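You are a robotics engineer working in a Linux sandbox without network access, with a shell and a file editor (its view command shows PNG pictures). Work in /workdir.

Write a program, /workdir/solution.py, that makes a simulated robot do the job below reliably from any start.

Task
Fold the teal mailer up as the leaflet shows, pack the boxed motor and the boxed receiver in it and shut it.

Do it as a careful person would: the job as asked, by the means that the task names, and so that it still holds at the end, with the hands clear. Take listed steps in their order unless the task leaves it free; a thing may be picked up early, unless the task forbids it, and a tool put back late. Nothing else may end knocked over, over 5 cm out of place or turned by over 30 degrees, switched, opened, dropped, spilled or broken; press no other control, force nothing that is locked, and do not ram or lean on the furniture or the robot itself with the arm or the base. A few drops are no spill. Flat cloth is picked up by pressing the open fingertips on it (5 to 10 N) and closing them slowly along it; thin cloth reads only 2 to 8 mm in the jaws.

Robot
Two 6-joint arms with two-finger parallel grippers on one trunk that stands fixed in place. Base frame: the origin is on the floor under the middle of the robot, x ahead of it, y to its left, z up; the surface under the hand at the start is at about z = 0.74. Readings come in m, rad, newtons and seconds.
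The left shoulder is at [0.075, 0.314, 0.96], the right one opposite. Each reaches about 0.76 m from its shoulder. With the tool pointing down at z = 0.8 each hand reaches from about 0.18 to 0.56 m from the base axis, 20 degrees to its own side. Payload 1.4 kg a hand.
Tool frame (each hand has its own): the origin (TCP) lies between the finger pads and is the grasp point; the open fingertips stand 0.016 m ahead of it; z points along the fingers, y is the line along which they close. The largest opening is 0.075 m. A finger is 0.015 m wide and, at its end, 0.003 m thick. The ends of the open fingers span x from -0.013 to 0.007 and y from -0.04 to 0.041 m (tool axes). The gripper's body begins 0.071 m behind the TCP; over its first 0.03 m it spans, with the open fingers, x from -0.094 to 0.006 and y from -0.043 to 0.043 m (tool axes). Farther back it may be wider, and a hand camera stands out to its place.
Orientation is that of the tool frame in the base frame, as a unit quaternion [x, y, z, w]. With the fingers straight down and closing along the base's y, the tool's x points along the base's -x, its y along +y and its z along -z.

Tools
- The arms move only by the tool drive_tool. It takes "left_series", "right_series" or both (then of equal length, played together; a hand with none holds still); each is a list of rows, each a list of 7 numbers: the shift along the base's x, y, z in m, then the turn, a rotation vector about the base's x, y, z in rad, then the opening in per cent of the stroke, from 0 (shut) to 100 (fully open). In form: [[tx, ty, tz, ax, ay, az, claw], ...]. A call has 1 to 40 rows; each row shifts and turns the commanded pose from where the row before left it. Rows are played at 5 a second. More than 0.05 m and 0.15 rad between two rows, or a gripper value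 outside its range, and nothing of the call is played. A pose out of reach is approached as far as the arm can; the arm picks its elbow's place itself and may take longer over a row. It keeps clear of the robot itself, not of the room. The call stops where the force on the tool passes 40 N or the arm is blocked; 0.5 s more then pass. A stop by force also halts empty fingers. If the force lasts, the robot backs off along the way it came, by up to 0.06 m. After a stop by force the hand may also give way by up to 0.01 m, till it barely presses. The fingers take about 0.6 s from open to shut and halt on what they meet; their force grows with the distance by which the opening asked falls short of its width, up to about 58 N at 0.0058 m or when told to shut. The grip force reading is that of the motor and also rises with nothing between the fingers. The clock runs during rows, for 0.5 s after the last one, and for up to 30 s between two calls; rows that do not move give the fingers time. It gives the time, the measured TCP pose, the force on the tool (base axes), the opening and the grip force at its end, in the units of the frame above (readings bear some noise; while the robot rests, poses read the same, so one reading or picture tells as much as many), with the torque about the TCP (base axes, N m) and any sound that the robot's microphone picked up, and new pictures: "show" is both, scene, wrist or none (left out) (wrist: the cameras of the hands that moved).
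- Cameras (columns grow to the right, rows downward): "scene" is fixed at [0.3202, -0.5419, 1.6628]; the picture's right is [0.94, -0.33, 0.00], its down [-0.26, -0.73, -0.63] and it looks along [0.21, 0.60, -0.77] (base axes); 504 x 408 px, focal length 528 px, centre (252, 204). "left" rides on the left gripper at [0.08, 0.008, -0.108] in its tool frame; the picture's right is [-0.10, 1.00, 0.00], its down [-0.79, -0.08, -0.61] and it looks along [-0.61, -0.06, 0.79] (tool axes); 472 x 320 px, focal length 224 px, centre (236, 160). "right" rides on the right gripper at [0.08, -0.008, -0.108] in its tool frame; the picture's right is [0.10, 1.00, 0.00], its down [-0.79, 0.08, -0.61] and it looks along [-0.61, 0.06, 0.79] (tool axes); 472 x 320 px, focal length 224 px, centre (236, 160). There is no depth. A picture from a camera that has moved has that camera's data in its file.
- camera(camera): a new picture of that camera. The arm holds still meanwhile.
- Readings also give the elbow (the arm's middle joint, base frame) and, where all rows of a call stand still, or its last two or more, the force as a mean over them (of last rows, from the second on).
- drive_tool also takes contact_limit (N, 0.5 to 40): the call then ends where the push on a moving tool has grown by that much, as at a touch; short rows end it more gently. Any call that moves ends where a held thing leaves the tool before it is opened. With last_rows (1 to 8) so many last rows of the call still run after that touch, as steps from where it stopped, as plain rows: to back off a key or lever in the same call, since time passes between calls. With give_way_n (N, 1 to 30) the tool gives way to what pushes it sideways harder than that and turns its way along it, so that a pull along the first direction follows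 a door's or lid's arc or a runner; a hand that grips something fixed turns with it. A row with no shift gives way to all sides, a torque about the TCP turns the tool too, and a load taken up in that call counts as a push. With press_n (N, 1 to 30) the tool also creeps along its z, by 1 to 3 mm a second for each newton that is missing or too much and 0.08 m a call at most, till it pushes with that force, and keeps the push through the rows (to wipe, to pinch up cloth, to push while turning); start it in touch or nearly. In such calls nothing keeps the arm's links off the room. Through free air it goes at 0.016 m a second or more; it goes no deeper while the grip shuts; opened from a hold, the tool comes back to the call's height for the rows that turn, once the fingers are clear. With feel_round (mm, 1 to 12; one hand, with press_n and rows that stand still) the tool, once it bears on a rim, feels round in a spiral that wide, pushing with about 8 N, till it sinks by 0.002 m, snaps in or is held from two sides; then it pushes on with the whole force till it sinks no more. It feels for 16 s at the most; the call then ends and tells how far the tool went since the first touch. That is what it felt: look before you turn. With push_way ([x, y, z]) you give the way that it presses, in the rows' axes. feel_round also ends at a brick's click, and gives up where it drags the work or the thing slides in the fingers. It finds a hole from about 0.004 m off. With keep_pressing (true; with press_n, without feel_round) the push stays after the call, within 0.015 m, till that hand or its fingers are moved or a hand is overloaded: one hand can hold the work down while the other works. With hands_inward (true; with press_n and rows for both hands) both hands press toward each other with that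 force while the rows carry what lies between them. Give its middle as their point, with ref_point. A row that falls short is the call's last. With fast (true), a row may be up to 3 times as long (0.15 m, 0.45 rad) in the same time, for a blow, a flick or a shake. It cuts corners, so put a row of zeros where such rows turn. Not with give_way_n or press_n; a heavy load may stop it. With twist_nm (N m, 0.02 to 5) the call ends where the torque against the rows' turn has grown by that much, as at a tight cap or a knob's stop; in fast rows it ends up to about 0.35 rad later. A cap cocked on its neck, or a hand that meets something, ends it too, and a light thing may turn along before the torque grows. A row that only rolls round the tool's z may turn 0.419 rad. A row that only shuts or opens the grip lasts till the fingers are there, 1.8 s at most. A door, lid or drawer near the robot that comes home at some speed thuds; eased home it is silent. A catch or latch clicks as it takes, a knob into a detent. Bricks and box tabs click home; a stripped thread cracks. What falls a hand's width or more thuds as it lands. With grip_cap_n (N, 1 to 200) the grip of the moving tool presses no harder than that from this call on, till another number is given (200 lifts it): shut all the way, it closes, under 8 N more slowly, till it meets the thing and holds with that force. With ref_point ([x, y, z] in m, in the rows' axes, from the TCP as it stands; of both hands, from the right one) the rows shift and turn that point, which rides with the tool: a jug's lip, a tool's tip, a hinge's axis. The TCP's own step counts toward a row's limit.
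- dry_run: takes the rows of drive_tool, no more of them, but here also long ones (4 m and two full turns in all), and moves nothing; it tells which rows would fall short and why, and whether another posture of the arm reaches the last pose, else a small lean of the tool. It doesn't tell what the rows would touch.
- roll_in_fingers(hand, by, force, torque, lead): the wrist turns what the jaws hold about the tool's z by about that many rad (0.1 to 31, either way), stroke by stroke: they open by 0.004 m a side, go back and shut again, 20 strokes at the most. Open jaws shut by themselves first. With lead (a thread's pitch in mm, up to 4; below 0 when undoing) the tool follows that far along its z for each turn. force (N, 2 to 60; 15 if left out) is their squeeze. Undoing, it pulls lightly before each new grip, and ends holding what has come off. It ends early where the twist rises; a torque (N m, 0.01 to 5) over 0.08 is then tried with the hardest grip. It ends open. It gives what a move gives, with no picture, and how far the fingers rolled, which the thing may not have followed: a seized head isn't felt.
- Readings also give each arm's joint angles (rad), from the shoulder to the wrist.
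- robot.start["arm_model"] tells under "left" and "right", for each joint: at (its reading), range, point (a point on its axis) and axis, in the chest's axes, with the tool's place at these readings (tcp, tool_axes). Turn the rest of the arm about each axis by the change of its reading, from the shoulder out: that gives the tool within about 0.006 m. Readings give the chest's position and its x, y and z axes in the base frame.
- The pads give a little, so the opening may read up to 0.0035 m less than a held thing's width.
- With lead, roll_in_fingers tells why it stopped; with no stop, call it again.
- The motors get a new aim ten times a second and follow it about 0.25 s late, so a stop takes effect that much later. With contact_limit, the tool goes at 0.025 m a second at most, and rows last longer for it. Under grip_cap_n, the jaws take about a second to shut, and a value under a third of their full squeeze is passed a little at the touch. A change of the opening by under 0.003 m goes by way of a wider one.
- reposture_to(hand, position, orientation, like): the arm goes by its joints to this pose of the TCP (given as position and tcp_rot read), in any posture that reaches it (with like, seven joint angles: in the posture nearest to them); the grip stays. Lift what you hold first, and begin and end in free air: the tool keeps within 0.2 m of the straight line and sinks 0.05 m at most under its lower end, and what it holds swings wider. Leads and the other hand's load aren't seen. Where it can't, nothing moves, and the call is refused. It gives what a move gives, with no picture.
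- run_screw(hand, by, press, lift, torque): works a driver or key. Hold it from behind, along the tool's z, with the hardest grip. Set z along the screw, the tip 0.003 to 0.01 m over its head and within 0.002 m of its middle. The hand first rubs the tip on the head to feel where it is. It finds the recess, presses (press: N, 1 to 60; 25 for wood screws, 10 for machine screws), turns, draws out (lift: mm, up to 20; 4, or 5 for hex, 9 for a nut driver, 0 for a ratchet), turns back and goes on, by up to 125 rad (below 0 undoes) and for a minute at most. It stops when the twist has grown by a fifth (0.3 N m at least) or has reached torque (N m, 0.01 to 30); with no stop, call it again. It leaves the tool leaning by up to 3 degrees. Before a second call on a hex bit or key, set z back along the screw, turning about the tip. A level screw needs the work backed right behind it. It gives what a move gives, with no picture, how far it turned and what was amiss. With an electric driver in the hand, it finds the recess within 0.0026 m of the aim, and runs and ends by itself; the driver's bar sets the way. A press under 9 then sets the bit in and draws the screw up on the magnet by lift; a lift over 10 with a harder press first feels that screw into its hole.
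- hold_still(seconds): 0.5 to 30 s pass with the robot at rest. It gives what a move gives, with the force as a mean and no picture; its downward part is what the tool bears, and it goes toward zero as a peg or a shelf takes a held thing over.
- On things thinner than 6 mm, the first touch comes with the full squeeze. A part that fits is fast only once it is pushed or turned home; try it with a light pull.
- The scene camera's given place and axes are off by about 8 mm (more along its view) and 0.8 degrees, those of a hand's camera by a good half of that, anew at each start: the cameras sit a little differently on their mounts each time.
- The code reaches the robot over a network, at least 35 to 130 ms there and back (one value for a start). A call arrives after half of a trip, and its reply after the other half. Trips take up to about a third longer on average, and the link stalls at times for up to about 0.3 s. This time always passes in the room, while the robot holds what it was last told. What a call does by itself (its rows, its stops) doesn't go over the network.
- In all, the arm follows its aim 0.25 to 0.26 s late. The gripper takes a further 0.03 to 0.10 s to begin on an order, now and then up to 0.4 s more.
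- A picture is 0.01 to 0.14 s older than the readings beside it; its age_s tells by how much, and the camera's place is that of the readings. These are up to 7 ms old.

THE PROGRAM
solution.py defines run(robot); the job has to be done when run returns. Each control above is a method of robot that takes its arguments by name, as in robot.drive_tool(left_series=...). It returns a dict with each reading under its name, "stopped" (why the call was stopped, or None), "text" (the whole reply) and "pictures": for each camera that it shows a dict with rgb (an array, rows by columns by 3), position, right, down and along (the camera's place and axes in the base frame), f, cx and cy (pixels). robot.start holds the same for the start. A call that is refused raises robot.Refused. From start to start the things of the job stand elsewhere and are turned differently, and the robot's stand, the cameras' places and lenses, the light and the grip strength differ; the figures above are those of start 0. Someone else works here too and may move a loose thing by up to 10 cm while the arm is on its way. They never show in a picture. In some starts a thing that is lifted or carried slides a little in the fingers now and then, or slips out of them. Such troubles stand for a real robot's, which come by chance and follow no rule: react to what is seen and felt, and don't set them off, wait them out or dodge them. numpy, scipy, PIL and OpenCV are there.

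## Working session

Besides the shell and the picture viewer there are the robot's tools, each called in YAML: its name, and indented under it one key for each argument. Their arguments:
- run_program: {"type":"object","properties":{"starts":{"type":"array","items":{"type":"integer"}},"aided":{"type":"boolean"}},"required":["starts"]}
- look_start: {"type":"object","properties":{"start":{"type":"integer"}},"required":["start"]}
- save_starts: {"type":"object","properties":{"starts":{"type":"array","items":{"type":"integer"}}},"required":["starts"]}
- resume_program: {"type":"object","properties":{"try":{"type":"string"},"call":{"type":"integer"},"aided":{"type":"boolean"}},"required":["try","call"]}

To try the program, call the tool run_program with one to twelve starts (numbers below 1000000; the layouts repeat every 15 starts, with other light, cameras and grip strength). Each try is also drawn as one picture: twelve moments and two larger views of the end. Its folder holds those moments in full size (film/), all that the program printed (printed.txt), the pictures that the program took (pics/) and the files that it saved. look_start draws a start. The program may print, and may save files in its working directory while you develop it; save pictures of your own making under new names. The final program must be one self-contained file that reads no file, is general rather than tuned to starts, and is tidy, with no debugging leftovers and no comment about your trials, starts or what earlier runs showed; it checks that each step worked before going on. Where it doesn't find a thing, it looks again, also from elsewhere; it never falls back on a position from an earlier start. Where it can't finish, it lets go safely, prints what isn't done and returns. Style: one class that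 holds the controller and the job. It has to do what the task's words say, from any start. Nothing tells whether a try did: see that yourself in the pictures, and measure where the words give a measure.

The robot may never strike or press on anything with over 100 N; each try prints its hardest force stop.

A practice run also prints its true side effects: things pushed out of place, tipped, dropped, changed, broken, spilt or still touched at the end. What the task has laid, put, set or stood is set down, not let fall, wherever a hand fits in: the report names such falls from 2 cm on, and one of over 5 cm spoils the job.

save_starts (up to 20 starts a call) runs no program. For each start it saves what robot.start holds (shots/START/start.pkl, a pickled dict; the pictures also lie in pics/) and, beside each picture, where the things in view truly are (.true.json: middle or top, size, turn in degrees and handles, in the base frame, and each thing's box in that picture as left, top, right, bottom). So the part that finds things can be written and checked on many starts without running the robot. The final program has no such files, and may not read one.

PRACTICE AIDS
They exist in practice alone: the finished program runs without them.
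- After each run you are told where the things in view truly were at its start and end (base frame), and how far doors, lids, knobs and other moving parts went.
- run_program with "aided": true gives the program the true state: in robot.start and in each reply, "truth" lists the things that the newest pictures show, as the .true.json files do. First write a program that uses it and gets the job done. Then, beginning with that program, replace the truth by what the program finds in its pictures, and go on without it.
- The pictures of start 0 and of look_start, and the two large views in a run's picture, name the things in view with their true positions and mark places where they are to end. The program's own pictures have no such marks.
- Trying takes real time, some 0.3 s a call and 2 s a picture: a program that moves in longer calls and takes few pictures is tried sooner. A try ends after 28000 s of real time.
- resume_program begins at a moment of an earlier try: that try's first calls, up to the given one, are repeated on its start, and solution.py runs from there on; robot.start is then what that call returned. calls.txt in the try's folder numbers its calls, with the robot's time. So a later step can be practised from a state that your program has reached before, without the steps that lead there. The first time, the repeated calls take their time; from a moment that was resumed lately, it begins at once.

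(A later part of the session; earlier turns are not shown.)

```bash
cd /workdir/src; cat 5_tools.py 6_walls.py 7_sides.py
```

```text
    # ---- Handling card ----

    def lie(self, side, name, degrees=None):
        """Where a panel's flat coordinates lie for the right hand, at its own or another angle."""
        panel = name if name in BLANK else (name, side)
        state = self.state.copy()
        if degrees is not None:
            state[2 + PANELS.index(panel)] = np.radians(degrees)
        mirror = np.diag([side, 1., 1, 1])
        return mirror @ np.linalg.inv(self.mailer()) @ self.panel_frames(state)[0][PANELS.index(panel)] @ mirror

    @staticmethod
    def ahead(axes, way, finger=None):
        """How far the end of the shut fingers, or of one finger, reaches along `way` from its middle."""
        return np.abs(way @ axes) @ (6, 2.5 if finger is None else 1.25, 0)

    def against(self, side, name, point, axes, push=(0, 0, 0), gap=0):
        """A waypoint with the shut fingertips behind a point of a panel and the fingers just touching
        its outer face or its edge; `push` is in the panel's axes."""
        panel = self.lie(side, name)
        local = FINGER_EDGES @ (panel[:3, :3].T @ axes).T + (*point, 0)
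        behind = self.panel_at(local[:, :2]) == 1 + PANELS.index(name if name in BLANK else (name, RIGHT))
        return self.at(side, carry(panel, (*point, -gap - local[behind, 2].max())), axes, push=panel[:3, :3] @ push)

    def hold(self, side, place, axes, force=15):
        """Pin the card to the table with shut fingers."""
        x, y, z = place
        z += self.ahead(axes, Z)
        self.move({side: [self.at(side, (x, y, z) - axes[:, 2] * 45, axes), self.at(side, (x, y, z + 6), axes)]})
        self.move({side: [self.at(side, (x, y, z), axes), self.at(side, (x, y, z), axes, push=-force * Z)]}, 4)

    def let_go(self, side, back=15):
        self.move({side: [self.here(side), self.here(side, 6 * Z),
                          self.here(side, -back * self.arms[side].goal[:3, 2])]}, 12)

    def pry(self, side, name, edge, outward, axes, degrees, force, opening=60):
        """Lift a flat panel by the friction of one fingertip on its edge."""
        lower = axes[:, 1] * -np.sign(axes[2, 1]) * (opening / 2 + 1.25)
        offset = outward * self.ahead(axes, outward, 1) + Z * self.ahead(axes, Z, 1) - lower

        def go(pace, *steps):
            path = []
            for angle, gap, rise, inward, up in steps:
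                panel = self.lie(side, name, angle)
                path.append(self.at(side, carry(panel, edge) + offset + gap * outward + rise * Z, axes, opening,
                                    panel[:3, :3] @ (up * Z - inward * outward)))
            self.move({side: path}, pace)

        go(35, (0, 12, 35, 0, 0), (0, 7, 6, 0, 0))
        self.look(side)
        go(4, (0, 7, 0, 0, 0), (0, 7, 0, 0, -4))
        go(3, (0, 0, 0, 2.5, -4), (0, 0, 0, force + 2.5, -3.5))
        go(3, (0, 0, 0, force, -1), (0, 0, 0, force, 0),
           *[(angle, 0, 0, force, force * .4) for angle in np.linspace(0, degrees, 5)[1:]])
        self.log(self.peek(side))  #D
        go(6, (degrees * .6, 0, 0, force / 2, 0), (degrees / 2, 0, 0, 0, 0), (degrees / 2, 20, 0, 0, 0))

    def note(self, side, name, degrees, doubt=8):
        self.expect(name if name in BLANK else (name, side), degrees, doubt)

    def pinch(self, side, name, degrees, point, axes, opening=0, back=0, **options):
        """A waypoint with the fingers about a panel that stands at this angle; `axes` are given for the flat panel."""
        panel = self.lie(side, name, degrees)
        return self.at(side, carry(panel, (*point, CARD / 2) - back * axes[:, 2]), panel[:3, :3] @ axes, opening, **options)

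    def shifted(self, side, point, shift):
        """A waypoint shifted along the mailer's axes, without its push."""
        shift = self.mailer()[:3, :3] @ (np.array(shift) * (side, 1, 1))
        return SimpleNamespace(pose=frame(place=shift) @ point.pose, opening=point.opening, push=np.zeros(3))
    # ---- Front and back walls, and their ears ----

    def tipped(self, y, degrees):
        """The mailer's frame when it is tipped about a line on the table; above 0 its lid rises."""
        return self.mailer() @ hinge(X, Y * y, np.radians(degrees))

    def tip_up(self, side, x, degrees):
        """Tip the mailer's front up by pressing the leaning back wall down. Gives the way back."""
        def presser(share, gap=0):
            place = carry(self.lie(side, 'back', self.angle('back') - share * degrees), (x, 90, CARD + 3 + gap))
            return self.at(side, place, attitude(14, 45, 85))

        self.move({side: [presser(0, 40), presser(0, 8)]})
        self.move({side: [presser(share) for share in np.linspace(0, 1, 6)]}, 6)
        return [presser(.5), presser(0, 5), presser(0, 40)]

    def start_back_wall(self):
        """Pry up an ear of the back wall, and lift the wall by it."""
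        axes = attitude(48, 90, 0, 5)
        above = axes[:, 1] * np.sign(axes[2, 1]) * 13

        def scoop(x, z, push=0):
            return self.at(RIGHT, (x, 72, z) + above, axes, 24, -push * X)

        def grip(degrees, opening, back=0):
            self.expect('back', degrees, 5)
            place = carry(self.lie(RIGHT, 'back ear', 42), (97, 72, CARD / 2))
            tool = turn(X, degrees) @ axes
            return self.at(RIGHT, place - back * tool[:, 2], tool, opening)

        self.hold(LEFT, (10, 20, CARD), attitude(35, 70, 10), 16)
        self.pry(RIGHT, 'back ear', (119, 68, 0), X, attitude(8, 90, 0, -18), 48, 5)
        self.note(RIGHT, 'back ear', 11)
        self.move({RIGHT: [self.at(RIGHT, (160, 72, 45), axes, 24)]})
        self.look(RIGHT)
        self.let_go(LEFT, 30)
        self.hold(LEFT, (-30, 15, CARD), attitude(48, 0, 90), 18)
        self.move({RIGHT: [scoop(140, 22), scoop(126, 4)]})
        self.move({RIGHT: [scoop(102, 3, 1.5)]}, 4)
        self.move({RIGHT: [grip(0, 10), grip(0, 0)]}, 3)
        self.move({RIGHT: [grip(degrees, 0) for degrees in (10, 20, 30, 40)]}, 5)
        self.move({RIGHT: [grip(20, 0), grip(20, 20), grip(20, 20, 45)]}, 6)
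        self.note(RIGHT, 'back ear', 21)
        self.expect('back', 15, 6)
        self.look(RIGHT)

    def raise_back_wall(self):
        def poker(degrees, force, gap=0):
            angles = [np.interp(degrees, (15, 60, 90, 120), column)
                      for column in zip((55, 70, 0), (55, 85, 0), (52, 95, 0), (50, 100, 15))]
            self.expect('back', degrees, 8)
            self.expect('lid', force * 7, 4)
            return self.against(RIGHT, 'tuck', (np.interp(degrees, (50, 100), (54, 40)), 198), attitude(*angles),
                                force * np.array([0, -.3, 1]), gap)

        under = poker(self.angle('back'), 0, 5)
        self.move({RIGHT: [self.shifted(RIGHT, under, (80, -40, 60)), self.shifted(RIGHT, under, (30, -3, 12))]})
        self.move({RIGHT: [under]}, 6)
        self.move({RIGHT: [poker(degrees, 1.5) for degrees in range(20, 116, 10)]}, 10)
        self.log('poked', self.peek(RIGHT))  #D
        self.move({RIGHT: [poker(*step) for step in [(100, 1.2), (85, .8), (70, .4), (60, 0)]]}, 15)
        self.move({RIGHT: [self.shifted(RIGHT, poker(60, 0), (45, 0, 35)),
                           self.at(RIGHT, (150, 50, 200), attitude(40, 80, 10)),
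                           self.at(RIGHT, (190, -20, 130), attitude(35, 70, 20))]})
        self.expect('back', 50, 10)
        self.expect('lid', 8, 5)
        self.let_go(LEFT, 40)
        self.move({LEFT: [self.at(LEFT, (60, 10, 110), attitude(25, 55, 60))]})
        self.look(RIGHT, LEFT)

    def raise_front_wall(self, most=112):
        rest, axes = self.angle('back'), attitude(90, 0, 90, -15)

        def grip(tip, slope, opening=0, back=0, down=0):
            return self.pinch(RIGHT, 'front', slope - tip, (35, -80), axes, opening, back,
                              origin=self.tipped(44.5, -tip), push=turn(X, tip) @ Z * -down)

        tip = rest - 3
        release = self.tip_up(LEFT, 50, tip)
        self.move({RIGHT: [grip(tip, tip, 50, 70)]})
        self.log('tipped', self.peek(RIGHT, 0))  #D
        self.move({RIGHT: [grip(tip, tip, 50), grip(tip, tip, 25), grip(tip, tip)]}, 8)
        self.move({LEFT: release + [self.at(LEFT, (140, 40, 130), attitude(25, 70, 45))]}, 20)
        self.log('pinched', self.arms[RIGHT].width, self.peek(LEFT))  #D
        self.move({RIGHT: [grip(tip * (1 - share), tip + (62 - tip) * min(1, 2 * share), down=3) for share in (.25, .5, .75, 1)]}, 8)
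        self.log('down', self.peek(LEFT))  #D
        self.move({RIGHT: [grip(0, slope, down=6) for slope in np.linspace(70, most, 5)]}, 8)
        self.log('most', self.peek(LEFT))  #D
        self.move({RIGHT: [grip(0, 90, down=3), grip(0, 70, down=1), grip(0, 58), grip(0, 58, 30), grip(0, 58, 30, 60)]}, 12)
        self.expect('front', most / 2, 8)
        self.look(RIGHT, LEFT, shift=8)

    def crease_front_wall(self):
        """Fold the front wall as far as it goes and hold it there, so that it springs back to near upright."""
        def poker(degrees, force=0, gap=0):
            self.expect('front', degrees, 8)
            return self.against(RIGHT, 'front', (48, -88), attitude(32, 25, 75, -12), force * Z, gap)

        behind = poker(self.angle('front'), gap=6)
        self.move({LEFT: [self.at(LEFT, (75, 15, 100), attitude(35, 75, 45))]})
        self.hold(LEFT, (30, 25, CARD), attitude(35, 75, 45), 18)
        self.move({RIGHT: [self.shifted(RIGHT, behind, (15, -20, 40)), behind]}, 15)
        self.move({RIGHT: [poker(degrees, 3) for degrees in range(75, 126, 12)] + [poker(135, 4)]}, 6)
        self.wait(12)
        self.move({RIGHT: [poker(degrees, (degrees - 75) / 25) for degrees in range(120, 74, -15)]
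                   + [poker(72, gap=6), self.shifted(RIGHT, poker(72, gap=6), (15, -15, 50))]}, 10)
        self.expect('front', 80, 8)
        self.let_go(LEFT, 80)
        self.look(RIGHT, LEFT, shift=8)

    def fold_ear(self, side, wall):
        """Fold an ear nearly flat and hold it there, so that it springs back to square."""
        name, rest = wall + ' ear', self.angle(wall)
        point, first, last = {'front': ((108, -66), (40, 92, -25, -8), (40, 92, -25, -8)),
                              'back': ((109, 72), (55, 102, -5, -21), (55, 90, -15, -25))}[wall]
        start = self.angle((name, side))

        def poker(degrees, force=0, gap=0):
            self.note(side, name, degrees)
            self.expect(wall, rest + (wall == 'back') * force * 6 * np.cos(np.radians(degrees)), 3)
            axes = attitude(*np.add(first, np.clip(degrees / 45, 0, 1) * np.subtract(last, first)))
            return self.against(side, name, point, axes, force * Z, gap)

        behind = poker(start, gap=5)
        self.move({side: [self.shifted(side, behind, (60, -10, 50)), self.shifted(side, behind, (32, 0, 6))]})
        self.move({side: [behind]}, 6)
        self.move({side: [poker(degrees, 1.8) for degrees in np.linspace(start + 8, 152, 12)]}, 6)
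        self.log(name, self.peek(side))  #D
        self.wait(10)
        self.move({side: [poker(130, 1.1), poker(108, .5), poker(90), poker(82, gap=6)]}, 10)
        self.move({side: [self.shifted(side, poker(82, gap=6), (45, -5, 30))]})
        self.note(side, name, 88)
        self.look(side)

    def pin(self, side, tipped=0):
        """Hold the mailer's floor down for the other hand, after bringing it back from being tipped."""
        def finger(degrees, height, shift=(0, 0, 0), lean=.33, force=0):
            place = carry(np.linalg.inv(self.mailer()) @ self.tipped(44.5, -degrees), (20, 2, height))
            return self.at(side, place + shift, turn(X, -lean * degrees) @ attitude(14, 60, 0), push=-force * Z)

        self.move({side: [finger(tipped, 9, (12, .6 * tipped - 8, 75), 0), finger(tipped, 17)]})
        self.move({side: [finger(degrees, 8) for degrees in np.linspace(tipped, 0, 4)[:4 if tipped else 1]]
                   + [finger(0, 4.5), finger(0, 4.5, force=16)]}, 6)

    def stand_by(self, side):
        self.move({side: [self.at(side, (190, -20, 130), attitude(30, 70, 20))]})

    def fold_ears(self, side):
        self.stand_by(side)
        self.hold_front_wall(-side)
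        for wall in ('front', 'back'):
            self.fold_ear(side, wall)
        self.release(-side, -44.5, 8)

    def hold_front_wall(self, side, degrees=89):
        """Take the front wall between the fingers, stand it upright and press it down on the table."""
        def grip(degrees, opening=0, back=0, down=0):
            self.expect('front', degrees, 3)
            return self.pinch(side, 'front', degrees, (38, -80), attitude(90, 0, 90, -40), opening, back, push=-down * Z)

        rest = self.angle('front')
        self.move({side: [grip(rest, 30, 80), grip(rest, 30, 40)]})
        self.move({side: [grip(rest, 30), grip(rest, 12), grip(rest, 0), grip(rest, 0)]}, 10)
        self.move({side: [grip(degrees, down=3), grip(degrees, down=12)]}, 5)

    # ---- Side walls ----

    def note_strip(self, side, *degrees):
        for name, value in zip(('outer', 'top', 'inner'), degrees):
            self.note(side, name, value, 8 if name == 'outer' else 4)

    def lift_strip(self, side):
        """Get the fingertips under a side strip while the mailer is tipped, and crease its outer wall."""
        def poker(degrees, force=0, gap=0):
            self.note_strip(side, degrees, force * 3, force * 2)
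            return self.against(side, 'inner', (185, -8), attitude(50, 90, 0, -20), force * Z, gap)

        under = self.at(side, (187, -10, 9), attitude(50, 90, 0, -20))
        self.move({side: [self.shifted(side, under, (70, 0, 90)), self.shifted(side, under, (60, 0, 30))]})
        self.move({-side: [self.at(-side, (40, 50, 140), attitude(14, 45, 70))]})
        release = self.tip_up(-side, 28, self.angle('back') - 5)
        self.move({side: [self.shifted(side, under, (30, 0, 3)), under]}, 12)
        self.log('under', self.peek(side))  #D
        self.move({-side: release + [self.at(-side, (35, 65, 125), attitude(14, 60, 50))]}, 15)
        self.pin(-side, self.angle('back'))
        self.log('pinned', self.peek(-side))  #D
        self.move({side: [poker(degrees, 1.4) for degrees in range(20, 91, 10)]}, 8)
        self.log('raised', self.peek(-side))  #D
        self.move({side: [poker(70, .7), poker(48), poker(40, gap=10)]}, 14)
        self.move({side: [self.shifted(side, poker(40, gap=10), (45, 0, 15))]})
        self.note_strip(side, 41, 1, 1)
        self.look(side, -side, shift=8)

    def wrap_strip(self, side):
        """Lead the strip over the ears with one finger, then squeeze its tab into the slot."""
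        def finger(angles, normal=0, push=(0, 0, 0), gap=0, opening=58):
            self.note_strip(side, *angles)
            opening = min(opening, .7 * sum(angles))
            panel = self.lie(side, 'inner')
            tilt = np.interp(sum(angles), (90, 135, 160, 195, 220, 240), (48, 50, 40, 31, 18, 4))
            axes = attitude(tilt, 90, 0, np.interp(sum(angles), (100, 200), (-20, -32)))
            place = carry(panel, (188, -8, -gap - self.ahead(axes, panel[:3, 2], 1)))
            return self.at(side, place + turn(Y, tilt) @ X * opening / 2, axes, opening, panel[:3, 2] * normal + push)

        def jaws(opening, height=21, outside=86, down=0):
            return self.at(side, (outside - max(opening, 10) / 2, 2, height), attitude(-1, 90, 0, -32), opening, -down * Z)

        start = finger([self.angle((name, side)) for name in ('outer', 'top', 'inner')], gap=5)
        self.move({side: [self.shifted(side, start, (35, 0, -5))]})
        self.move({side: [start]}, 10)
        for group in [[((60, 3, 2), 1), ((75, 4, 3), 1.3), ((89, 6, 5), 1.6), ((90, 16, 12), 2.6),
                       ((90, 35, 11), 2.2), ((90, 55, 9), 1.8, -.5 * X), ((90, 75, 10), 1.5, -X)],
                      [((89, 92, 18), 1.8, -X), ((88, 92, 40), 2), ((88, 90, 60), 2)]]:
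            self.move({side: [finger(*step) for step in group]}, 5)
            self.log(group[-1][0], self.peek(-side))  #D
        self.move({side: [finger((88, 90, 60), 2, opening=opening) for opening in (50, 42, 36)]}, 5)
        self.move({side: [jaws(28), jaws(28), jaws(22), jaws(22), jaws(16), jaws(16)]}, 5)
        self.clicked = False
        for opening in (12.3, 11.4, 10.7, 10, 9.3, 8.5):
            self.move({side: [jaws(opening + 4, 27)] * 2 + [jaws(opening, 27)] * 2 + [jaws(opening, 23, down=3), jaws(opening, 17, down=4)]
                       + [jaws(opening + 4, 17, down=4)] * 4}, 3)
            self.log(opening, self.peek(-side))  #D
            if self.clicked:
                break
        self.move({side: [jaws(30, outside=95)] * 3}, 5)
        self.log('open', self.peek(-side))  #D
        self.move({side: [jaws(30, 90, 95)]}, 12)
        self.note_strip(side, 89, 82, 97)

    def press_wall(self, side):
        """Press a side wall's top level, so that its tab goes home and its creases take a set."""
        def presser(height, force=0):
            return self.at(side, (77, 0, height + 3), attitude(0, 90, 0, -32), push=-force * Z)

        self.move({side: [presser(85), presser(85), presser(68)]}, 15)
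        self.move({side: [presser(61), presser(61, 12)]}, 3)
        self.log('pressed', self.peek(-side))  #D
        self.wait(8)
        self.move({side: [presser(61), presser(90)]}, 8)
        self.log('free', self.peek(-side))  #D
        self.note_strip(side, 89, 87, 92)

    def lean_lid(self, side):
        """Bend the lid back, out of the hands' way."""
        def finger(degrees, force=0, gap=0):
            self.expect('lid', degrees, 6)
            panel = self.lie(side, 'tuck')
            return self.at(side, carry(panel, (48, 203, CARD + 3 + gap)), attitude(48, 45, 40), push=-force * panel[:3, 2])

        rest = self.angle('lid')
        self.move({side: [finger(rest, gap=45), finger(rest, gap=8)]})
        self.move({side: [finger(degrees, 1.3) for degrees in np.linspace(rest - 8, -42, 5)]}, 10)
        self.log('leant', self.peek(side))  #D
        self.wait(6)
        self.move({side: [finger(-25, .5), finger(-10), finger(-10, gap=45)]}, 15)
        self.expect('lid', -20, 8)

    def hold_back_wall(self, side):
        """Take the back wall by an ear, stand it upright and press the ear down on the floor."""
        def grip(degrees, opening=0, back=0, down=0):
            self.expect('back', degrees, 3)
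            return self.pinch(side, 'back ear', 90, (105, 73), axes, opening, back, push=-down * Z)

        rest = self.angle('back')
        self.expect('back', 90, 3)
        axes = self.lie(side, 'back ear', 90)[:3, :3].T @ attitude(2, 90, 0, -47)
        self.move({side: [grip(rest, 30, 90), grip(rest, 30, 45)]})
        self.move({side: [grip(rest, 30), grip(rest, 12), grip(rest, 0), grip(rest, 0)]}, 10)
        self.move({side: [grip(degrees, down=5) for degrees in np.linspace(rest, 91, 5)] + [grip(91, down=18)]}, 6)
        self.note(side, 'back ear', 90, 4)

    def clamp(self, side):
        """Hold the mailer by the top of a finished side wall."""
        def jaws(height, opening, down=0):
            return self.at(side, (79.7, -6 - (height - 46) * 1.2, height), attitude(1.5, 90, 0, -52), opening, -down * Z)

        self.move({side: [jaws(100, 34), jaws(70, 34), jaws(46, 34)]}, 20)
        self.move({side: [jaws(46, 16), jaws(46, 4), jaws(46, 4), jaws(46, 4, 8)]})

    def release(self, side, crease=0, degrees=0):
        """Let go of a wall, after easing it back about its crease so that it does not snap."""
        arm, origin = self.arms[side], self.mailer()
        pose = origin @ hinge(X, Y * crease, np.radians(degrees)) @ np.linalg.inv(origin) @ self.true_pose(arm, arm.joints)
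        self.move({side: [SimpleNamespace(pose=pose, opening=arm.opening, push=-down * Z) for down in (3, 1)]}, 3)
        self.log('eased', self.peek(-side))  #D
        self.move({side: [self.here(side, opening=opening) for opening in (8, 8, 12, 12, 18, 18)]})
        self.log('opened', self.peek(-side))  #D
        self.move({side: [self.here(side, 40 * Z - 35 * pose[:3, 2])]}, 15)
        self.log('out', self.peek(-side))  #D
    def carry_mailer(self, side, target):
        """Slide the held mailer until it lies square at the target."""
        arm, start, end = self.arms[side], self.mailer(), self.square_frame(target)
        held = np.linalg.inv(start) @ self.true_pose(arm, arm.joints)
        self.move({side: [SimpleNamespace(pose=origin @ held, opening=arm.opening, push=-Z) for origin in (start, end)]}, 6)
        self.state[:3] = *target, -np.pi / 2
```

```bash
cd /workdir/src; cat 8_lid.py 9_tail.py dev.py mk.py x/a.py; cat ../dev/l.sh ../dev/v.py
```

```text
    # ---- Lid ----

    def fold_wing(self, side, most=158):
        """Fold a wing nearly flat and hold it there, so that it springs back to square."""
        start, rest = self.angle(('wing', side)), self.angle('lid')

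        def poker(degrees, force=0, gap=0):
            self.note(side, 'wing', degrees)
            self.expect('lid', rest + force * 4 * np.cos(np.radians(degrees)), 3)
            return self.against(side, 'wing', (109, 153), attitude(55, 85, 0, -20), force * Z, gap)

        behind = poker(start, gap=5)
        self.move({side: [self.shifted(side, behind, (60, -10, 40)), self.shifted(side, behind, (32, 0, 6))]})
        self.move({side: [behind]}, 6)
        self.move({side: [poker(degrees, 1.6) for degrees in np.linspace(start + 8, most, 12)]}, 6)
        self.log('wing', self.peek(side, -side))  #D
        self.wait(10)
        self.move({side: [poker(135, 1), poker(112, .5), poker(92), poker(85, gap=8)]}, 10)
        self.move({side: [self.shifted(side, poker(85, gap=8), (45, -5, 30))]})
        self.note(side, 'wing', most * .6)
        self.look(side)

    def set_lid(self, closing, tuck):
        """Expect the lid this many degrees forward of upright, and the tuck flap at its angle."""
        self.expect('lid', closing + 90 - self.angle('back'), 6)
        self.expect('tuck', tuck, 8)

    def fold_tuck(self, side):
        """Crease the tuck flap while the other hand holds the front wall, then bring the lid forward by it."""
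        def about(opening, x=48, y=214):
            return self.at(side, carry(self.lie(side, 'tuck'), (x, y, CARD / 2)), attitude(4, 0, 90, -34), opening)

        def grip(closing, tuck, opening=0, back=0, down=3):
            self.set_lid(closing, tuck)
            return self.pinch(side, 'tuck', tuck, (48, 214), attitude(-90, 0, 90, -34), opening, back, push=-down * Z)

        self.move({side: [about(50, 150, 220), about(50, 95, 225)]})
        self.move({side: [about(50), about(22), grip(-15, 20, 14, down=0), grip(-15, 20, down=0), grip(-15, 20, down=0)]}, 8)
        self.log('tuck pinched', self.arms[side].width, self.peek(-side))  #D
        self.move({side: [grip(-20, degrees) for degrees in (35, 50, 65)]}, 6)
        self.log('tuck folded', self.peek(-side))  #D
        self.release(-side)
        self.stand_by(-side)
        self.move({side: [grip(-20, 65, down=5), grip(-20, 86, down=5)]}, 6)
        self.log('tuck most', self.peek(-side))  #D
        self.move({side: [grip(-5, 62), grip(10, 46), grip(22, 38)]}, 6)
        self.log('lid forward', self.peek(-side))  #D
        self.wait(6)
        self.move({side: [grip(12, 42, down=2), grip(0, 42, down=0), grip(0, 42, 12, down=0), grip(0, 42, 30, down=0)]}, 6)
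        self.move({side: [grip(0, 42, 30, 50, 0)]}, 15)

    def close_lid(self, side):
        """Close the lid with one finger on it and the other on the tuck flap, which they squeeze into the box."""
        def jaws(closing, tuck, tilt=10, opening=None, down=1.3, lift=0):
            self.set_lid(closing, tuck)
            axes, across = attitude(tilt, 0, 90, -20), turn(X, tilt) @ Y
            flap, lid = self.lie(side, 'tuck'), self.lie(side, 'lid')
            front = carry(flap, (0, 223, -self.ahead(axes, flap[:3, 2], 1)))
            behind = carry(lid, (0, 150, -self.ahead(axes, lid[:3, 2], 1)))
            span = opening + 2.5 if opening else (behind - front) @ lid[:3, 2] / (across @ lid[:3, 2])
            return self.at(side, front + across * span / 2 + lift * Z, axes, span - 2.5, -down * Z)

        closing, tuck = self.angle('lid') + self.angle('back') - 90, self.angle('tuck')
        self.move({side: [jaws(closing, tuck, 14, 70, 0, 50), jaws(closing, tuck, 14, 70, 0, 8)]}, 25)
        self.move({side: [jaws(*np.array([closing, tuck]) * (1 - share) + np.array([48, 68]) * share, 12, 70)
                          for share in np.linspace(0, 1, 6)[1:]]}, 6)
        self.log('A', self.peek(-side))  #D
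        self.expect('back', 85, 5)
        self.move({side: [jaws(50, degrees) for degrees in (72, 80, 88, 95, 102)]}, 4)
        self.log('B', self.arms[side].width, self.peek(-side))  #D
        self.move({side: [jaws(56, 101, 15), jaws(62, 100, 20), jaws(68, 98, 25)]}, 4)
        self.log('C', self.peek(-side))  #D

        def presser(closing, opening, down):
            self.set_lid(closing, 90)
            return self.at(side, carry(self.lie(side, 'lid'), (0, 150, -2)) - Y * opening / 2, attitude(4, 0, 90, -20), opening, -down * Z)

        self.move({side: [presser(68, 48, 1.5), presser(68, 60, 2), presser(68, 72, 2)]}, 4)
        self.log('D', self.peek(-side))  #D
        self.move({side: [presser(80, 72, 3), presser(90, 72, 4)]}, 4)
        self.log('E', self.peek(-side))  #D
        self.wait(8)
        self.let_go(side, 60)
        self.log('F', self.peek(-side))  #D

    def press_lid(self, side):
        """Press the lid's front edge home and keep it there until its crease has taken a set."""
        self.hold(side, (0, -22, 58), attitude(10, 45, 60), 8)
        self.log('G', self.peek(-side))  #D
        self.wait(15)
        self.let_go(side, 60)
        self.set_lid(90, 90)

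def run(robot):
    MailerJob(robot).run()
    # ---- development ----
    calls = 0
    clicked = False
    verbose = True
    truth = {}
    out = None

    def log(self, *a):
        if MailerJob.out is None:
            MailerJob.out = open('log.txt', 'w')
        f = lambda v: np.array2string(v, precision=1, suppress_small=True, max_line_width=200) if isinstance(v, np.ndarray) else (f'{v:.2f}' if isinstance(v, float) else str(v))
        print(self.calls, *map(f, a), file=MailerJob.out, flush=True)

    def keep_truth(self, reply):
        for t in reply.get('truth') or []:
            self.truth[t['name']] = dict(t, call=self.calls)

    def true_angles(self, since):
        out = {}
        for p in PANELS[1:]:
            n = p if isinstance(p, str) else HANDS[p[1]] + ' ' + p[0]
            n = n.replace('wing', 'lid wing').replace('top', 'wall top').replace('outer', 'outer wall').replace('inner', 'inner wall')
            n = {'front': 'front wall', 'back': 'back wall', 'tuck': 'tuck flap'}.get(n, n)
            t = self.truth.get('teal mailer ' + n)
            if t and t['call'] > since:
                out[p] = t['now']
        return out

    @staticmethod
    def short(p):
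        return p if isinstance(p, str) else 'RL'[p[1] < 0] + ''.join(w[0] for w in p[0].split())

    def trace(self, paths):
        M = self.mailer()
        for side in paths if self.verbose or self.reading['stopped'] or 'heard' in self.reading['text'] or 'approached' in self.reading['text'] else ():
            arm = self.arms[side]
            mirror = np.array([side, 1, 1])
            err = (self.true_pose(arm, arm.joints)[:3, 3] - arm.goal[:3, 3]) @ M[:3, :3] * mirror
            ex = [l[:260].replace("out of reach, approached as far as the arm can","OOR") for l in self.reading['text'].split('\n') if not l.startswith(('left_', 'right_', 'left joints', 'right joints', 'time_s', 'chest', 'stops so far'))]
            self.log(' ', arm.name[0], self.tip(side), 'e', err, 'F', self.felt(side) @ M[:3, :3] * mirror, 'w%.0f' % arm.width, *ex, *(['GAP %.0f' % self.gap()] if self.gap() < 35 else []))

    def mark(self, name):
        import pickle
        d = {k: v for k, v in vars(self).items() if k not in ('robot', 'reading', 'panel_map', 'edge_points', 'edge_normals', 'edge_owners', 'edge_is_cut')}
        pickle.dump(d, open(f'mark_{name}.pkl', 'wb'))
        self.log('MARK', name, 't=%.0f' % self.reading['time_s'])

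    def overlay(self, view, state, name):
        im = cv2.resize(np.uint8(255 * (view.rgb / 255) ** .8), None, fx=2, fy=2, interpolation=cv2.INTER_CUBIC)
        if hasattr(view, 'hits') and len(view.hits) == len(view.edges.points):
            for p, h in zip(self.visible_edges(view, state).pixels if 0 else view.edges.pixels, view.hits):
                cv2.circle(im, tuple(np.int32((p * 2 + .5) * 8)), 8, (255, 255, 0) if h else (255, 0, 0), -1, shift=3)
        cv2.drawContours(im, cv2.findContours(cv2.resize(view.hidden, None, fx=2, fy=2), cv2.RETR_LIST, cv2.CHAIN_APPROX_SIMPLE)[0], -1, (120, 120, 255))
        cv2.imwrite(name, im[..., ::-1])

    def save_look(self, views, spread, true):
        import pickle
        vs = [dict(vars(v), rgb=np.uint8(v.rgb), teal=None, tint=None) for v in views]
        pickle.dump((vs, self.state.copy(), spread, true), open(f'look_{self.calls:03d}.pkl', 'wb'))

    def report(self, views, fit, true):
        d = (fit.state[:2] - self.state[:2])
        a = np.degrees(fit.state[3:]); sd = np.degrees(np.sqrt(np.diag(fit.spread)[3:]))
        txt = ' '.join(f"{self.short(p)}={v:.0f}" + (f"~{s:.0f}" if s > 2.5 else '') + (f"({true[p]:.0f})" if p in true else '') for p, v, s in zip(PANELS[1:], a, sd) if abs(v) > 2.5 or abs(true.get(p, 0)) > 1.5)
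        self.log('LOOK', [v.side for v in views], '%.2f/%d' % (fit.share, fit.sought.sum()), fit.state[:2], '%.1f' % wrap(np.degrees(fit.state[2])), 'd', d, txt)
        for v in views:
            self.overlay(v, fit.state, f'v{self.calls:03d}_{HANDS.get(v.side, "scene")[0]}.jpg')

    def peek(self, *sides):
        since = self.calls
        for side in sides:
            self.calls += 1
            self.keep_truth(self.robot.camera(camera=HANDS.get(side, 'scene')))
        t = self.truth.get('teal mailer', {})
        return ' '.join([str(t.get('centre')), str(t.get('yaw'))] + [f'{self.short(p)}={a:.1f}' for p, a in self.true_angles(since).items() if abs(a) > .45])

    _clouds = {}

    def cloud(self, w):
        from scipy.spatial import ConvexHull
        w = int(round(w / 5) * 5)
        if w not in self._clouds:
            P = []
            for piece in self.hand_shape(w):
                for t in piece[ConvexHull(piece).simplices].astype(float):
                    n = int(max(np.linalg.norm(t[0] - t[1]), np.linalg.norm(t[0] - t[2]), np.linalg.norm(t[1] - t[2])) / 9) + 1
                    P += [t[0] + (t[1] - t[0]) * i / n + (t[2] - t[0]) * j / n for i in range(n + 1) for j in range(n + 1 - i)]
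            P = np.array(P)
            self._clouds[w] = P[np.unique(np.round(P / 8), axis=0, return_index=True)[1]]
        return self._clouds[w]

    def body(self, arm, joints):
        pose, p, ax = self.chain(arm, joints)
        links = np.vstack([np.linspace(a, b, 14) for a, b in [(p[2], p[3]), (p[3], p[4]), (p[4], p[5]), (p[4] - 30 * ax[4], p[4] + 30 * ax[4])]])
        return carry(pose, self.cloud(arm.width)), links

    def gap(self, joints=None):
        from scipy.spatial import cKDTree
        if joints is None:
            shift = lambda arm: self.true_pose(arm, arm.joints) @ np.linalg.inv(self.chain(arm, arm.joints)[0])
            a, b = [[carry(shift(arm), q) for q in self.body(arm, arm.joints)] for arm in self.arms.values()]
        else:
            a, b = [self.body(arm, q) for arm, q in zip(self.arms.values(), joints)]
        return min(cKDTree(a[i]).query(b[k], distance_upper_bound=160)[0].min() - 36 * (i + k) for i in (0, 1) for k in (0, 1))

#!/usr/bin/env python3
"""mk.py final | mk.py [exp.py] [RUN mark]"""
import sys,glob,base64,zlib,os,pickle
os.chdir('/workdir/src');a=sys.argv[1:]
parts=sorted(glob.glob('[0-8]*_*.py'));body=''.join(open(p).read() for p in parts)
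if a==['final']:
    s=''.join(l for l in (body+open('9_tail.py').read()).splitlines(True) if not l.rstrip().endswith('#D'))
else:
    s=body+open('dev.py').read()
    if a and a[0].endswith('.py'): s+='\n'+open('x/lib.py').read()+open('x/'+a.pop(0)).read()
    else: s+='\ndef exp(job): job.run()\n'
    if a:
        d=glob.glob(f'/workdir/runs/{a[0]}*')[0];raw=open(f'{d}/mark_{a[1]}.pkl','rb').read()
        s+=f'''
def run(robot):
    import pickle,zlib,base64
    job=MailerJob.__new__(MailerJob);vars(job).update(pickle.loads(zlib.decompress(base64.b64decode({base64.b64encode(zlib.compress(raw))!r}))))
    job.robot,job.reading=robot,robot.start;job.build_blank()
    for arm in job.arms.values(): job.read_arm(arm)
    exp(job)
'''
        print('resume',d[9:],pickle.loads(raw)['calls'])
    else: s+='\ndef run(robot):\n    exp(MailerJob(robot))\n'
open(os.environ.get('OUT','/workdir/solution.py'),'w').write(s)
def exp(j):
    j.verbose=False
    j.clamp(RIGHT);j.look(LEFT);j.wrap_strip(LEFT);j.look(LEFT);j.press_wall(LEFT);j.stand_by(LEFT);j.carry_mailer(RIGHT,(400,0));j.release(RIGHT);j.stand_by(RIGHT);j.look(RIGHT,LEFT,shift=8);j.mark('sides')
    j.hold_front_wall(LEFT,j.angle('front'));j.look(RIGHT);j.fold_wing(RIGHT);j.stand_by(RIGHT);j.release(LEFT);j.stand_by(LEFT);j.look(RIGHT,LEFT)
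    j.hold_front_wall(RIGHT,j.angle('front'));j.look(LEFT);j.fold_wing(LEFT);j.mark('wings');j.verbose=True
    j.fold_tuck(LEFT);j.stand_by(LEFT);j.look(RIGHT,LEFT,shift=8);j.mark('tuck')
    j.close_lid(RIGHT);j.stand_by(RIGHT);j.look(RIGHT,LEFT,shift=8);j.press_lid(RIGHT);j.stand_by(RIGHT);j.look(RIGHT,LEFT);j.wait(20);j.log(j.peek(1,-1,0))
#!/bin/bash
# print the log of the newest (or given) run
d=$(ls -d /workdir/runs/${1:-}* | tail -1); echo $d; sed 's/  */ /g; s/\[ /[/g; s/ \]/]/g' $d/log.txt
#!/usr/bin/env python3
# v.py RUN scale cols glob[:crop]...  (looks in the run folder and its pics)
import sys,glob
from PIL import Image,ImageDraw
d=sorted(glob.glob('/workdir/runs/'+sys.argv[1]+'*'))[0];sc=float(sys.argv[2]);c=int(sys.argv[3]);ims=[]
for n in sys.argv[4:]:
    n,*crop=n.split(':')
    for f in sorted(glob.glob(f'{d}/{n}*.jpg')) or sorted(glob.glob(f'{d}/pics/{n}*.png')) or sorted(glob.glob(f'{d}/{n}*.png')):
        im=Image.open(f).convert('RGB');k=2 if f.endswith('jpg') else 1
        if crop: im=im.crop([int(v)*k for v in crop[0].split(',')])
        s=sc*472/im.width;im=im.resize((int(im.width*s),int(im.height*s)),Image.LANCZOS)
        ImageDraw.Draw(im).text((3,3),f.split('/')[-1][:-4],fill=(255,0,255));ims.append(im)
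W=max(i.width for i in ims);rows=[ims[i:i+c] for i in range(0,len(ims),c)]
M=Image.new('RGB',(W*c,sum(max(i.height for i in r) for r in rows)));y=0
for r in rows:
    for k,i in enumerate(r): M.paste(i,(k*W,y))
    y+=max(i.height for i in r)
M.save('/workdir/pics/a.png')
```

```bash
cd /workdir; dev/l.sh 087 | cut -c1-230; ls runs/087*/ runs/087*/film runs/087*/pics | head -120
```

```text
/workdir/runs/087_start11
243 LOOK [-1] 0.89/249 [426.6 -6.2] -74.2 d [1.4 -0.3] front=80(80) back=80(80) lid=-15(-15) Rfe=89(89) Rbe=89(89) Ro=90(89) Rt=86~4(86) Ri=94~4(94) Lfe=84 Lbe=79 Lo=30
247 (90, 75, 10) [0.425, -0.018, 0.741] -76.0 front=79.8 Rfe=89.2 Rbe=89.2 Ro=89.4 Rt=85.4 Ri=95.0 Lfe=93.7 Lbe=93.8 Lo=91.0 Lt=75.2 Li=12.2
249 (88, 90, 60) [0.425, -0.018, 0.741] -76.0 front=79.9 Rfe=89.2 Rbe=89.2 Ro=89.4 Rt=85.4 Ri=95.0 Lfe=89.2 Lbe=89.2 Lo=89.4 Lt=87.3 Li=63.7
253 12.30 [0.427, -0.02, 0.741] -77.0 front=79.8 back=79.7 Rfe=89.2 Rbe=89.2 Ro=89.4 Rt=85.6 Ri=94.9 Lfe=89.2 Lbe=89.2 Lo=89.5 Lt=70.7 Li=105.0
255 11.40 [0.427, -0.02, 0.741] -77.0 front=79.8 back=79.7 Rfe=89.2 Rbe=89.2 Ro=89.4 Rt=85.5 Ri=94.9 Lfe=89.3 Lbe=89.3 Lo=89.6 Lt=70.7 Li=105.6
257 10.70 [0.427, -0.02, 0.741] -77.0 front=79.8 Rfe=89.2 Rbe=89.2 Ro=89.4 Rt=85.5 Ri=94.9 Lfe=89.3 Lbe=89.3 Lo=89.5 Lt=78.2 Li=101.5
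258 l [82.7 -4.8 8.3] e [3.7 -6.8 -8.7] F [0.7 -0.4 -0.1] w14 heard: click GAP 26
259 10 [0.427, -0.02, 0.741] -77.0 front=79.8 Rfe=89.2 Rbe=89.2 Ro=89.4 Rt=85.5 Ri=95.0 Lfe=89.3 Lbe=89.3 Lo=89.5 Lt=80.2 Li=100.2
261 open [0.427, -0.02, 0.742] -77.0 front=79.8 Rfe=89.2 Rbe=89.2 Ro=89.4 Rt=85.5 Ri=95.0 Lfe=89.2 Lbe=89.2 Lo=89.5 Lt=79.7 Li=99.5
263 LOOK [-1] 0.96/134 [429.8 -4.] -74.2 d [3.2 2.2] front=80(80) back=81 lid=-15 Rfe=89(89) Rbe=89(89) Ro=90(89) Rt=86~4(86) Ri=95~4(95) Lfe=89(89) Lbe=89(89) Lo=89(90) Lt=80~4(80) Li=100~4(100)
266 pressed [0.427, -0.02, 0.741] -77.0 front=79.8 Rfe=89.2 Rbe=89.2 Ro=89.4 Rt=85.4 Ri=95.1 Lfe=89.2 Lbe=89.2 Lo=89.4 Lt=84.6 Li=94.7
269 free [0.427, -0.02, 0.742] -77.0 front=79.9 Rfe=89.2 Rbe=89.2 Ro=89.4 Rt=85.4 Ri=95.1 Lfe=89.2 Lbe=89.2 Lo=89.4 Lt=84.9 Li=94.3
273 eased [0.398, -0.016, 0.742] -92.0 front=79.9 back=79.6 lid=-14.5 Rfe=89.2 Rbe=89.2 Ro=89.4 Rt=85.6 Ri=94.9 Lfe=89.2 Lt=84.9
275 opened [0.398, -0.016, 0.741] -92.0 front=79.9 back=79.6 lid=-14.5 Rfe=89.2 Rbe=89.2 Ro=89.4 Rt=84.6 Ri=94.7 Lfe=89.2 Lt=84.9
277 out [0.398, -0.016, 0.741] -92.0 front=79.9 back=79.6 lid=-14.5 Rfe=89.2 Rbe=89.2 Ro=89.4 Rt=84.6 Ri=94.7 Lfe=89.2 Lt=84.9
280 LOOK [1, -1] 0.88/366 [398.5 -2.8] -90.2 d [-1.5 -2.8] front=80 back=81 lid=-16 Rfe=89(89) Rbe=89(89) Ro=89(89) Rt=85~4(85) Ri=95~4(95) Lfe=89(89) Lbe=89(89) Lo=90(89) Lt=85~4(85) Li=94~4(94)
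280 MARK sides t=578
284 LOOK [1] 0.89/141 [401.1 0.] -89.4 d [2.6 2.8] front=79(80) back=80(80) lid=-15 Rfe=89(89) Rbe=89 Ro=89(89) Rt=85~4(85) Ri=95~4(95) Lfe=89(89) Lbe=89(89) Lo=89(89) Lt=85~4(85) Li=94~4(94)
289 wing [0.407, -0.011, 0.742] -88.0 front=79.7 lid=-19.5 tuck=-1.3 Rbe=89.2 Rw=126.1 Ro=89.4 Rt=84.5 Ri=94.7 Lfe=89.2 Lbe=89.2 Lo=89.4 Lt=84.9 Li=94.4
293 LOOK [1] 0.95/146 [406. 5.9] -86.3 d [4.9 5.9] front=80(80) back=79(79) lid=-11(-11) Rfe=89 Rbe=89 Rw=75(75) Ro=89(89) Rt=85~4(84) Ri=95~4(95) Lfe=89(89) Lbe=89(89) Lo=89(89) Lt=85~4(85) Li=94~4(94)
296 eased [0.407, -0.011, 0.742] -89.0 front=79.6 back=79.1 lid=-11.1 Rfe=89.2 Ro=89.4 Rt=84.5 Ri=94.7 Lfe=89.2 Lbe=89.2 Lo=89.4 Lt=84.8 Li=94.4
298 opened [0.407, -0.011, 0.741] -89.0 front=79.6 back=79.1 lid=-11.1 Rfe=89.2 Ro=89.4 Rt=84.5 Ri=94.7 Lfe=89.2 Lbe=89.2 Lo=89.4 Lt=84.8 Li=94.4
300 out [0.407, -0.011, 0.741] -89.0 front=79.6 back=79.1 lid=-11.1 Rfe=89.2 Rw=74.6 Ro=89.4 Rt=84.5 Lfe=89.2 Lbe=89.2 Lo=89.4 Lt=84.8 Li=94.4
303 LOOK [1, -1] 0.88/352 [407.3 4.7] -86.4 d [1.4 -1.2] front=79 back=80 lid=-12(-11) tuck=-3 Rfe=89(89) Rbe=89(89) Rw=75(75) Ro=90(89) Rt=84~4(84) Ri=95~4(95) Lfe=89(89) Lbe=89(89) Lo=90(89) Lt=85~4(85) Li=94~4(94)
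307 LOOK [-1] 0.94/162 [408.3 1.5] -86.8 d [1. -3.2] front=78(80) back=80(79) lid=-12 tuck=-3 Rfe=89(89) Rbe=89(89) Rw=75(75) Ro=89(89) Rt=84~4(84) Ri=95~4(95) Lfe=89(89) Lbe=89 Lo=89(89) Lt=85~4(85) Li=94~4(94)
312 wing [0.412, -0.012, 0.742] -91.0 front=79.6 lid=-19.5 tuck=-1.2 Rfe=89.2 Rbe=89.2 Ro=89.4 Rt=84.5 Ri=94.7 Lbe=89.2 Lw=148.8 Lo=89.4 Lt=84.8 Li=94.4
316 LOOK [-1] 0.90/134 [411.9 -1.2] -88.8 d [3.6 -2.7] front=79(79) back=79(79) lid=-13 tuck=-3 Rfe=89(89) Rbe=89(89) Rw=74(74) Ro=89(89) Rt=84~4(84) Ri=95~4(95) Lfe=89 Lbe=89(89) Lw=87(87) Lo=88(89) Lt=85~4(85) Li=94~4(94)
316 MARK wings t=658
317 l [94.6 111.6 169.] e [-0.4 2.9 0.1] F [-0.2 0. -0.4] w49
318 l [48.1 75.9 168.5] e [0.1 0.5 1.6] F [-0.5 0.5 -1.3] w2
319 tuck pinched 1.90 [0.412, -0.012, 0.742] -91.0 front=79.1 back=78.6 lid=-4.8 tuck=20.5 Rfe=89.2 Rbe=89.2 Rw=74.5 Ro=89.4 Rt=84.4 Ri=94.8 Lw=86.6 Lt=84.7 Li=94.5
320 l [49.8 64.2 155.5] e [1.8 -1.7 -1.3] F [-0.6 1.1 -3.3] w2
321 tuck folded [0.412, -0.012, 0.741] -91.0 front=79.0 back=78.6 lid=-9.7 tuck=65.8 Rfe=89.2 Rbe=89.2 Rw=74.5 Ro=89.4 Rt=84.4 Ri=94.8 Lw=86.6 Lt=84.7 Li=94.5
322 r [32.7 -50.4 35.] e [-2.7 0.6 1.4] F [0.6 -0.1 -0.7] w2 GAP 34
323 eased [0.413, -0.012, 0.741] -91.0 front=79.0 back=78.6 lid=-9.7 tuck=65.8 Rfe=89.2 Rbe=89.2 Rw=74.5 Ro=89.4 Rt=84.4 Ri=94.8 Lw=86.6 Lt=84.7
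324 r [33.8 -48.8 34.5] e [-1.6 2.2 0.9] F [1.1 -1.1 2.3] w18 GAP 34
325 opened [0.413, -0.012, 0.742] -91.0 front=79.0 back=78.6 lid=-9.7 tuck=65.9 Rfe=89.2 Rbe=89.2 Rw=74.5 Ro=89.4 Rt=84.4 Ri=94.8 Lw=86.6 Lt=84.7
326 r [57.7 -55.6 100.3] e [0.1 0.2 0.] F [0.7 -0.7 1.4] w18 GAP 24
327 out [0.413, -0.012, 0.741] -91.0 front=79.0 lid=-9.7 tuck=65.9 Rfe=89.2 Rbe=89.2 Rw=74.5 Ro=89.4 Rt=84.4 Ri=94.8 Lbe=89.2 Lw=86.6 Lt=84.7
328 r [190.6 -21. 128.5] e [0.6 -1. -1.5] F [0.2 0. 1.5] w0
329 l [49.4 58.1 144.8] e [1.4 -2.3 -3.9] F [-1.7 2.9 -5.6] w2
330 tuck most [0.412, -0.012, 0.742] -90.0 back=78.5 lid=-9.5 tuck=87.3 Rfe=89.2 Rw=74.5 Rt=84.4 Lfe=89.2 Lbe=89.2 Lw=86.6 Lo=89.4 Lt=84.7 Li=94.6
331 l [51.3 3.9 153.6] e [3.3 3.7 3.4] F [-0.2 -1.5 -2.4] w2
332 lid forward [0.391, -0.01, 0.742] -90.0 front=79.0 back=78.6 lid=13.3 tuck=59.6 Rw=74.5 Rt=84.4 Lfe=89.2 Lbe=89.2 Lw=86.6 Lo=89.4 Lt=84.7 Li=94.6
334 l [47.3 36.9 162.3] e [-0.7 -0.7 -0.7] F [-1.2 1.5 -0.9] w30
335 l [75.2 9.6 194.4] e [-0.8 -0.3 0.6] F [-0.6 1.1 -0.5] w30
336 l [189.7 -21.4 129.1] e [-0.3 -1.4 -0.9] F [0.1 0.2 0.2] w0
338 LOOK [1, -1] 0.83/354 [395.8 -1.3] -88.8 d [-16.2 -0.1] front=79 back=79 lid=3 tuck=46(44) Rfe=89(89) Rbe=89(89) Rw=75(74) Ro=89(89) Rt=84~4(84) Ri=95~4(95) Lfe=89(89) Lbe=89(89) Lw=86(87) Lo=89(89) Lt=85~4(85) Li=95~4(95)
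338 MARK tuck t=703
339 r [-0.9 85.1 195.7] e [-0.9 0.2 6.2] F [-0.7 0.8 -2.4] w70
340 r [-2.8 18.4 132.] e [-2.8 25. 22.2] F [-1.6 -1.8 -6.4] w70
341 A [0.39, -0.015, 0.743] -91.0 front=79.1 back=78.9 lid=11.6 tuck=46.6 Rbe=89.2 Rw=73.6 Rt=84.4 Ri=94.9 Lbe=89.2 Lw=86.5 Lt=84.6 Li=94.6
342 r [-4.7 36.9 130.4] e [-4.7 47.9 42.6] F [-3.1 -2.6 -10.1] w50
343 B 49.90 [0.39, -0.013, 0.75] -91.0 front=79.1 back=78.9 lid=19.3 tuck=45.8 Rbe=89.2 Rw=73.6 Rt=84.4 Ri=94.9 Lbe=89.2 Lw=86.5 Lt=84.6 Li=94.6
344 r [-9.3 16.5 107.2] e [-9.3 34.3 39.3] F [-2.5 0.1 -10.6] w53
345 C [0.359, -0.01, 0.745] -91.0 front=79.1 back=78.8 lid=12.8 tuck=54.4 Rbe=89.2 Rw=73.6 Rt=84.4 Ri=94.9 Lbe=89.2 Lw=86.5 Lt=84.6 Li=94.6
346 r [2.1 -27.3 81.4] e [2.1 3.1 1.8] F [-0.1 -1.3 -1.1] w72
347 D [0.241, -0.016, 0.245] -86.0 tuck=39.7
348 r [9. -43.1 49.8] e [9. -7.8 -11.8] F [-0.2 -0.7 0.9] w72 heard: thud
349 E [0.382, 0.014, 0.045] -43.0
351 r [20.2 -39.1 118.] e [-0.4 0.1 0.2] F [0. -0. -0.] w72
352 F [0.382, 0.014, 0.045] -43.0
353 r [189.3 -21.5 129.7] e [-0.7 -1.5 -0.3] F [0.4 0.2 1.6] w0
355 LOOK [1, -1] 0.00/214 [395.8 -1.3] -88.8 d [0. 0.] front=79 back=85~5 lid=95~6 tuck=90~8 Rfe=89 Rbe=89 Rw=75 Ro=89 Rt=84~4 Ri=95~4 Lfe=89 Lbe=89 Lw=86 Lo=89 Lt=85~4 Li=95~4
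runs/087_start11/:
calls.txt
film
film.png
log.txt
look_243.pkl
look_263.pkl
look_280.pkl
look_284.pkl
look_293.pkl
look_303.pkl
look_307.pkl
look_316.pkl
look_338.pkl
look_355.pkl
mark_sides.pkl
mark_tuck.pkl
mark_wings.pkl
pics
printed.txt
solution.py
v243_l.jpg
v263_l.jpg
v280_l.jpg
v280_r.jpg
v284_r.jpg
v293_r.jpg
v303_l.jpg
v303_r.jpg
v307_l.jpg
v316_l.jpg
v338_l.jpg
v338_r.jpg
v355_l.jpg
v355_r.jpg

runs/087_start11/film:
00_439s.png
01_462s.png
02_488s.png
03_515s.png
04_542s.png
05_571s.png
06_571s.png
07_609s.png
08_643s.png
09_678s.png
10_717s.png
11_742s.png

runs/087_start11/pics:
288_left.json
288_left.png
291_left.json
291_left.png
296_right.json
296_right.png
298_right.json
298_right.png
302_right.json
302_right.png
304_right.json
304_right.png
307_right.json
307_right.png
309_right.json
309_right.png
311_right.json
311_right.png
313_left.json
313_left.png
316_right.json
316_right.png
319_right.json
319_right.png
324_left.json
324_left.png
326_left.json
326_left.png
328_left.json
328_left.png
330_right.json
330_right.png
331_left.json
331_left.png
335_right.json
335_right.png
339_right.json
339_right.png
340_left.json
340_left.png
345_right.json
345_right.png
348_right.json
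348_right.png
350_right.json
350_right.png
352_right.json
352_right.png
354_right.json
354_right.png
355_left.json
355_left.png
359_left.json
359_left.png
364_left.json
364_left.png
365_right.json
365_right.png
369_left.json
369_left.png
372_right.json
372_right.png
374_right.json
374_right.png
376_left.json
376_left.png
378_left.json
378_left.png
381_left.json
```

View /workdir/start0/pics/000_scene.png

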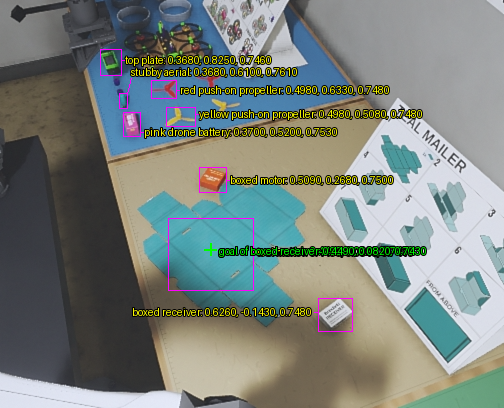

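```bash
cd /workdir; dev/v.py 087 1.0 3 v338 '37[2468]_' '38[1-9]_' ; ls runs/087*/pics | tail -22 | grep png
```

```text
386_right.png
391_right.png
392_left.png
395_left.png
398_left.png
400_left.png
402_left.png
404_left.png
407_left.png
409_right.png
410_left.png
```

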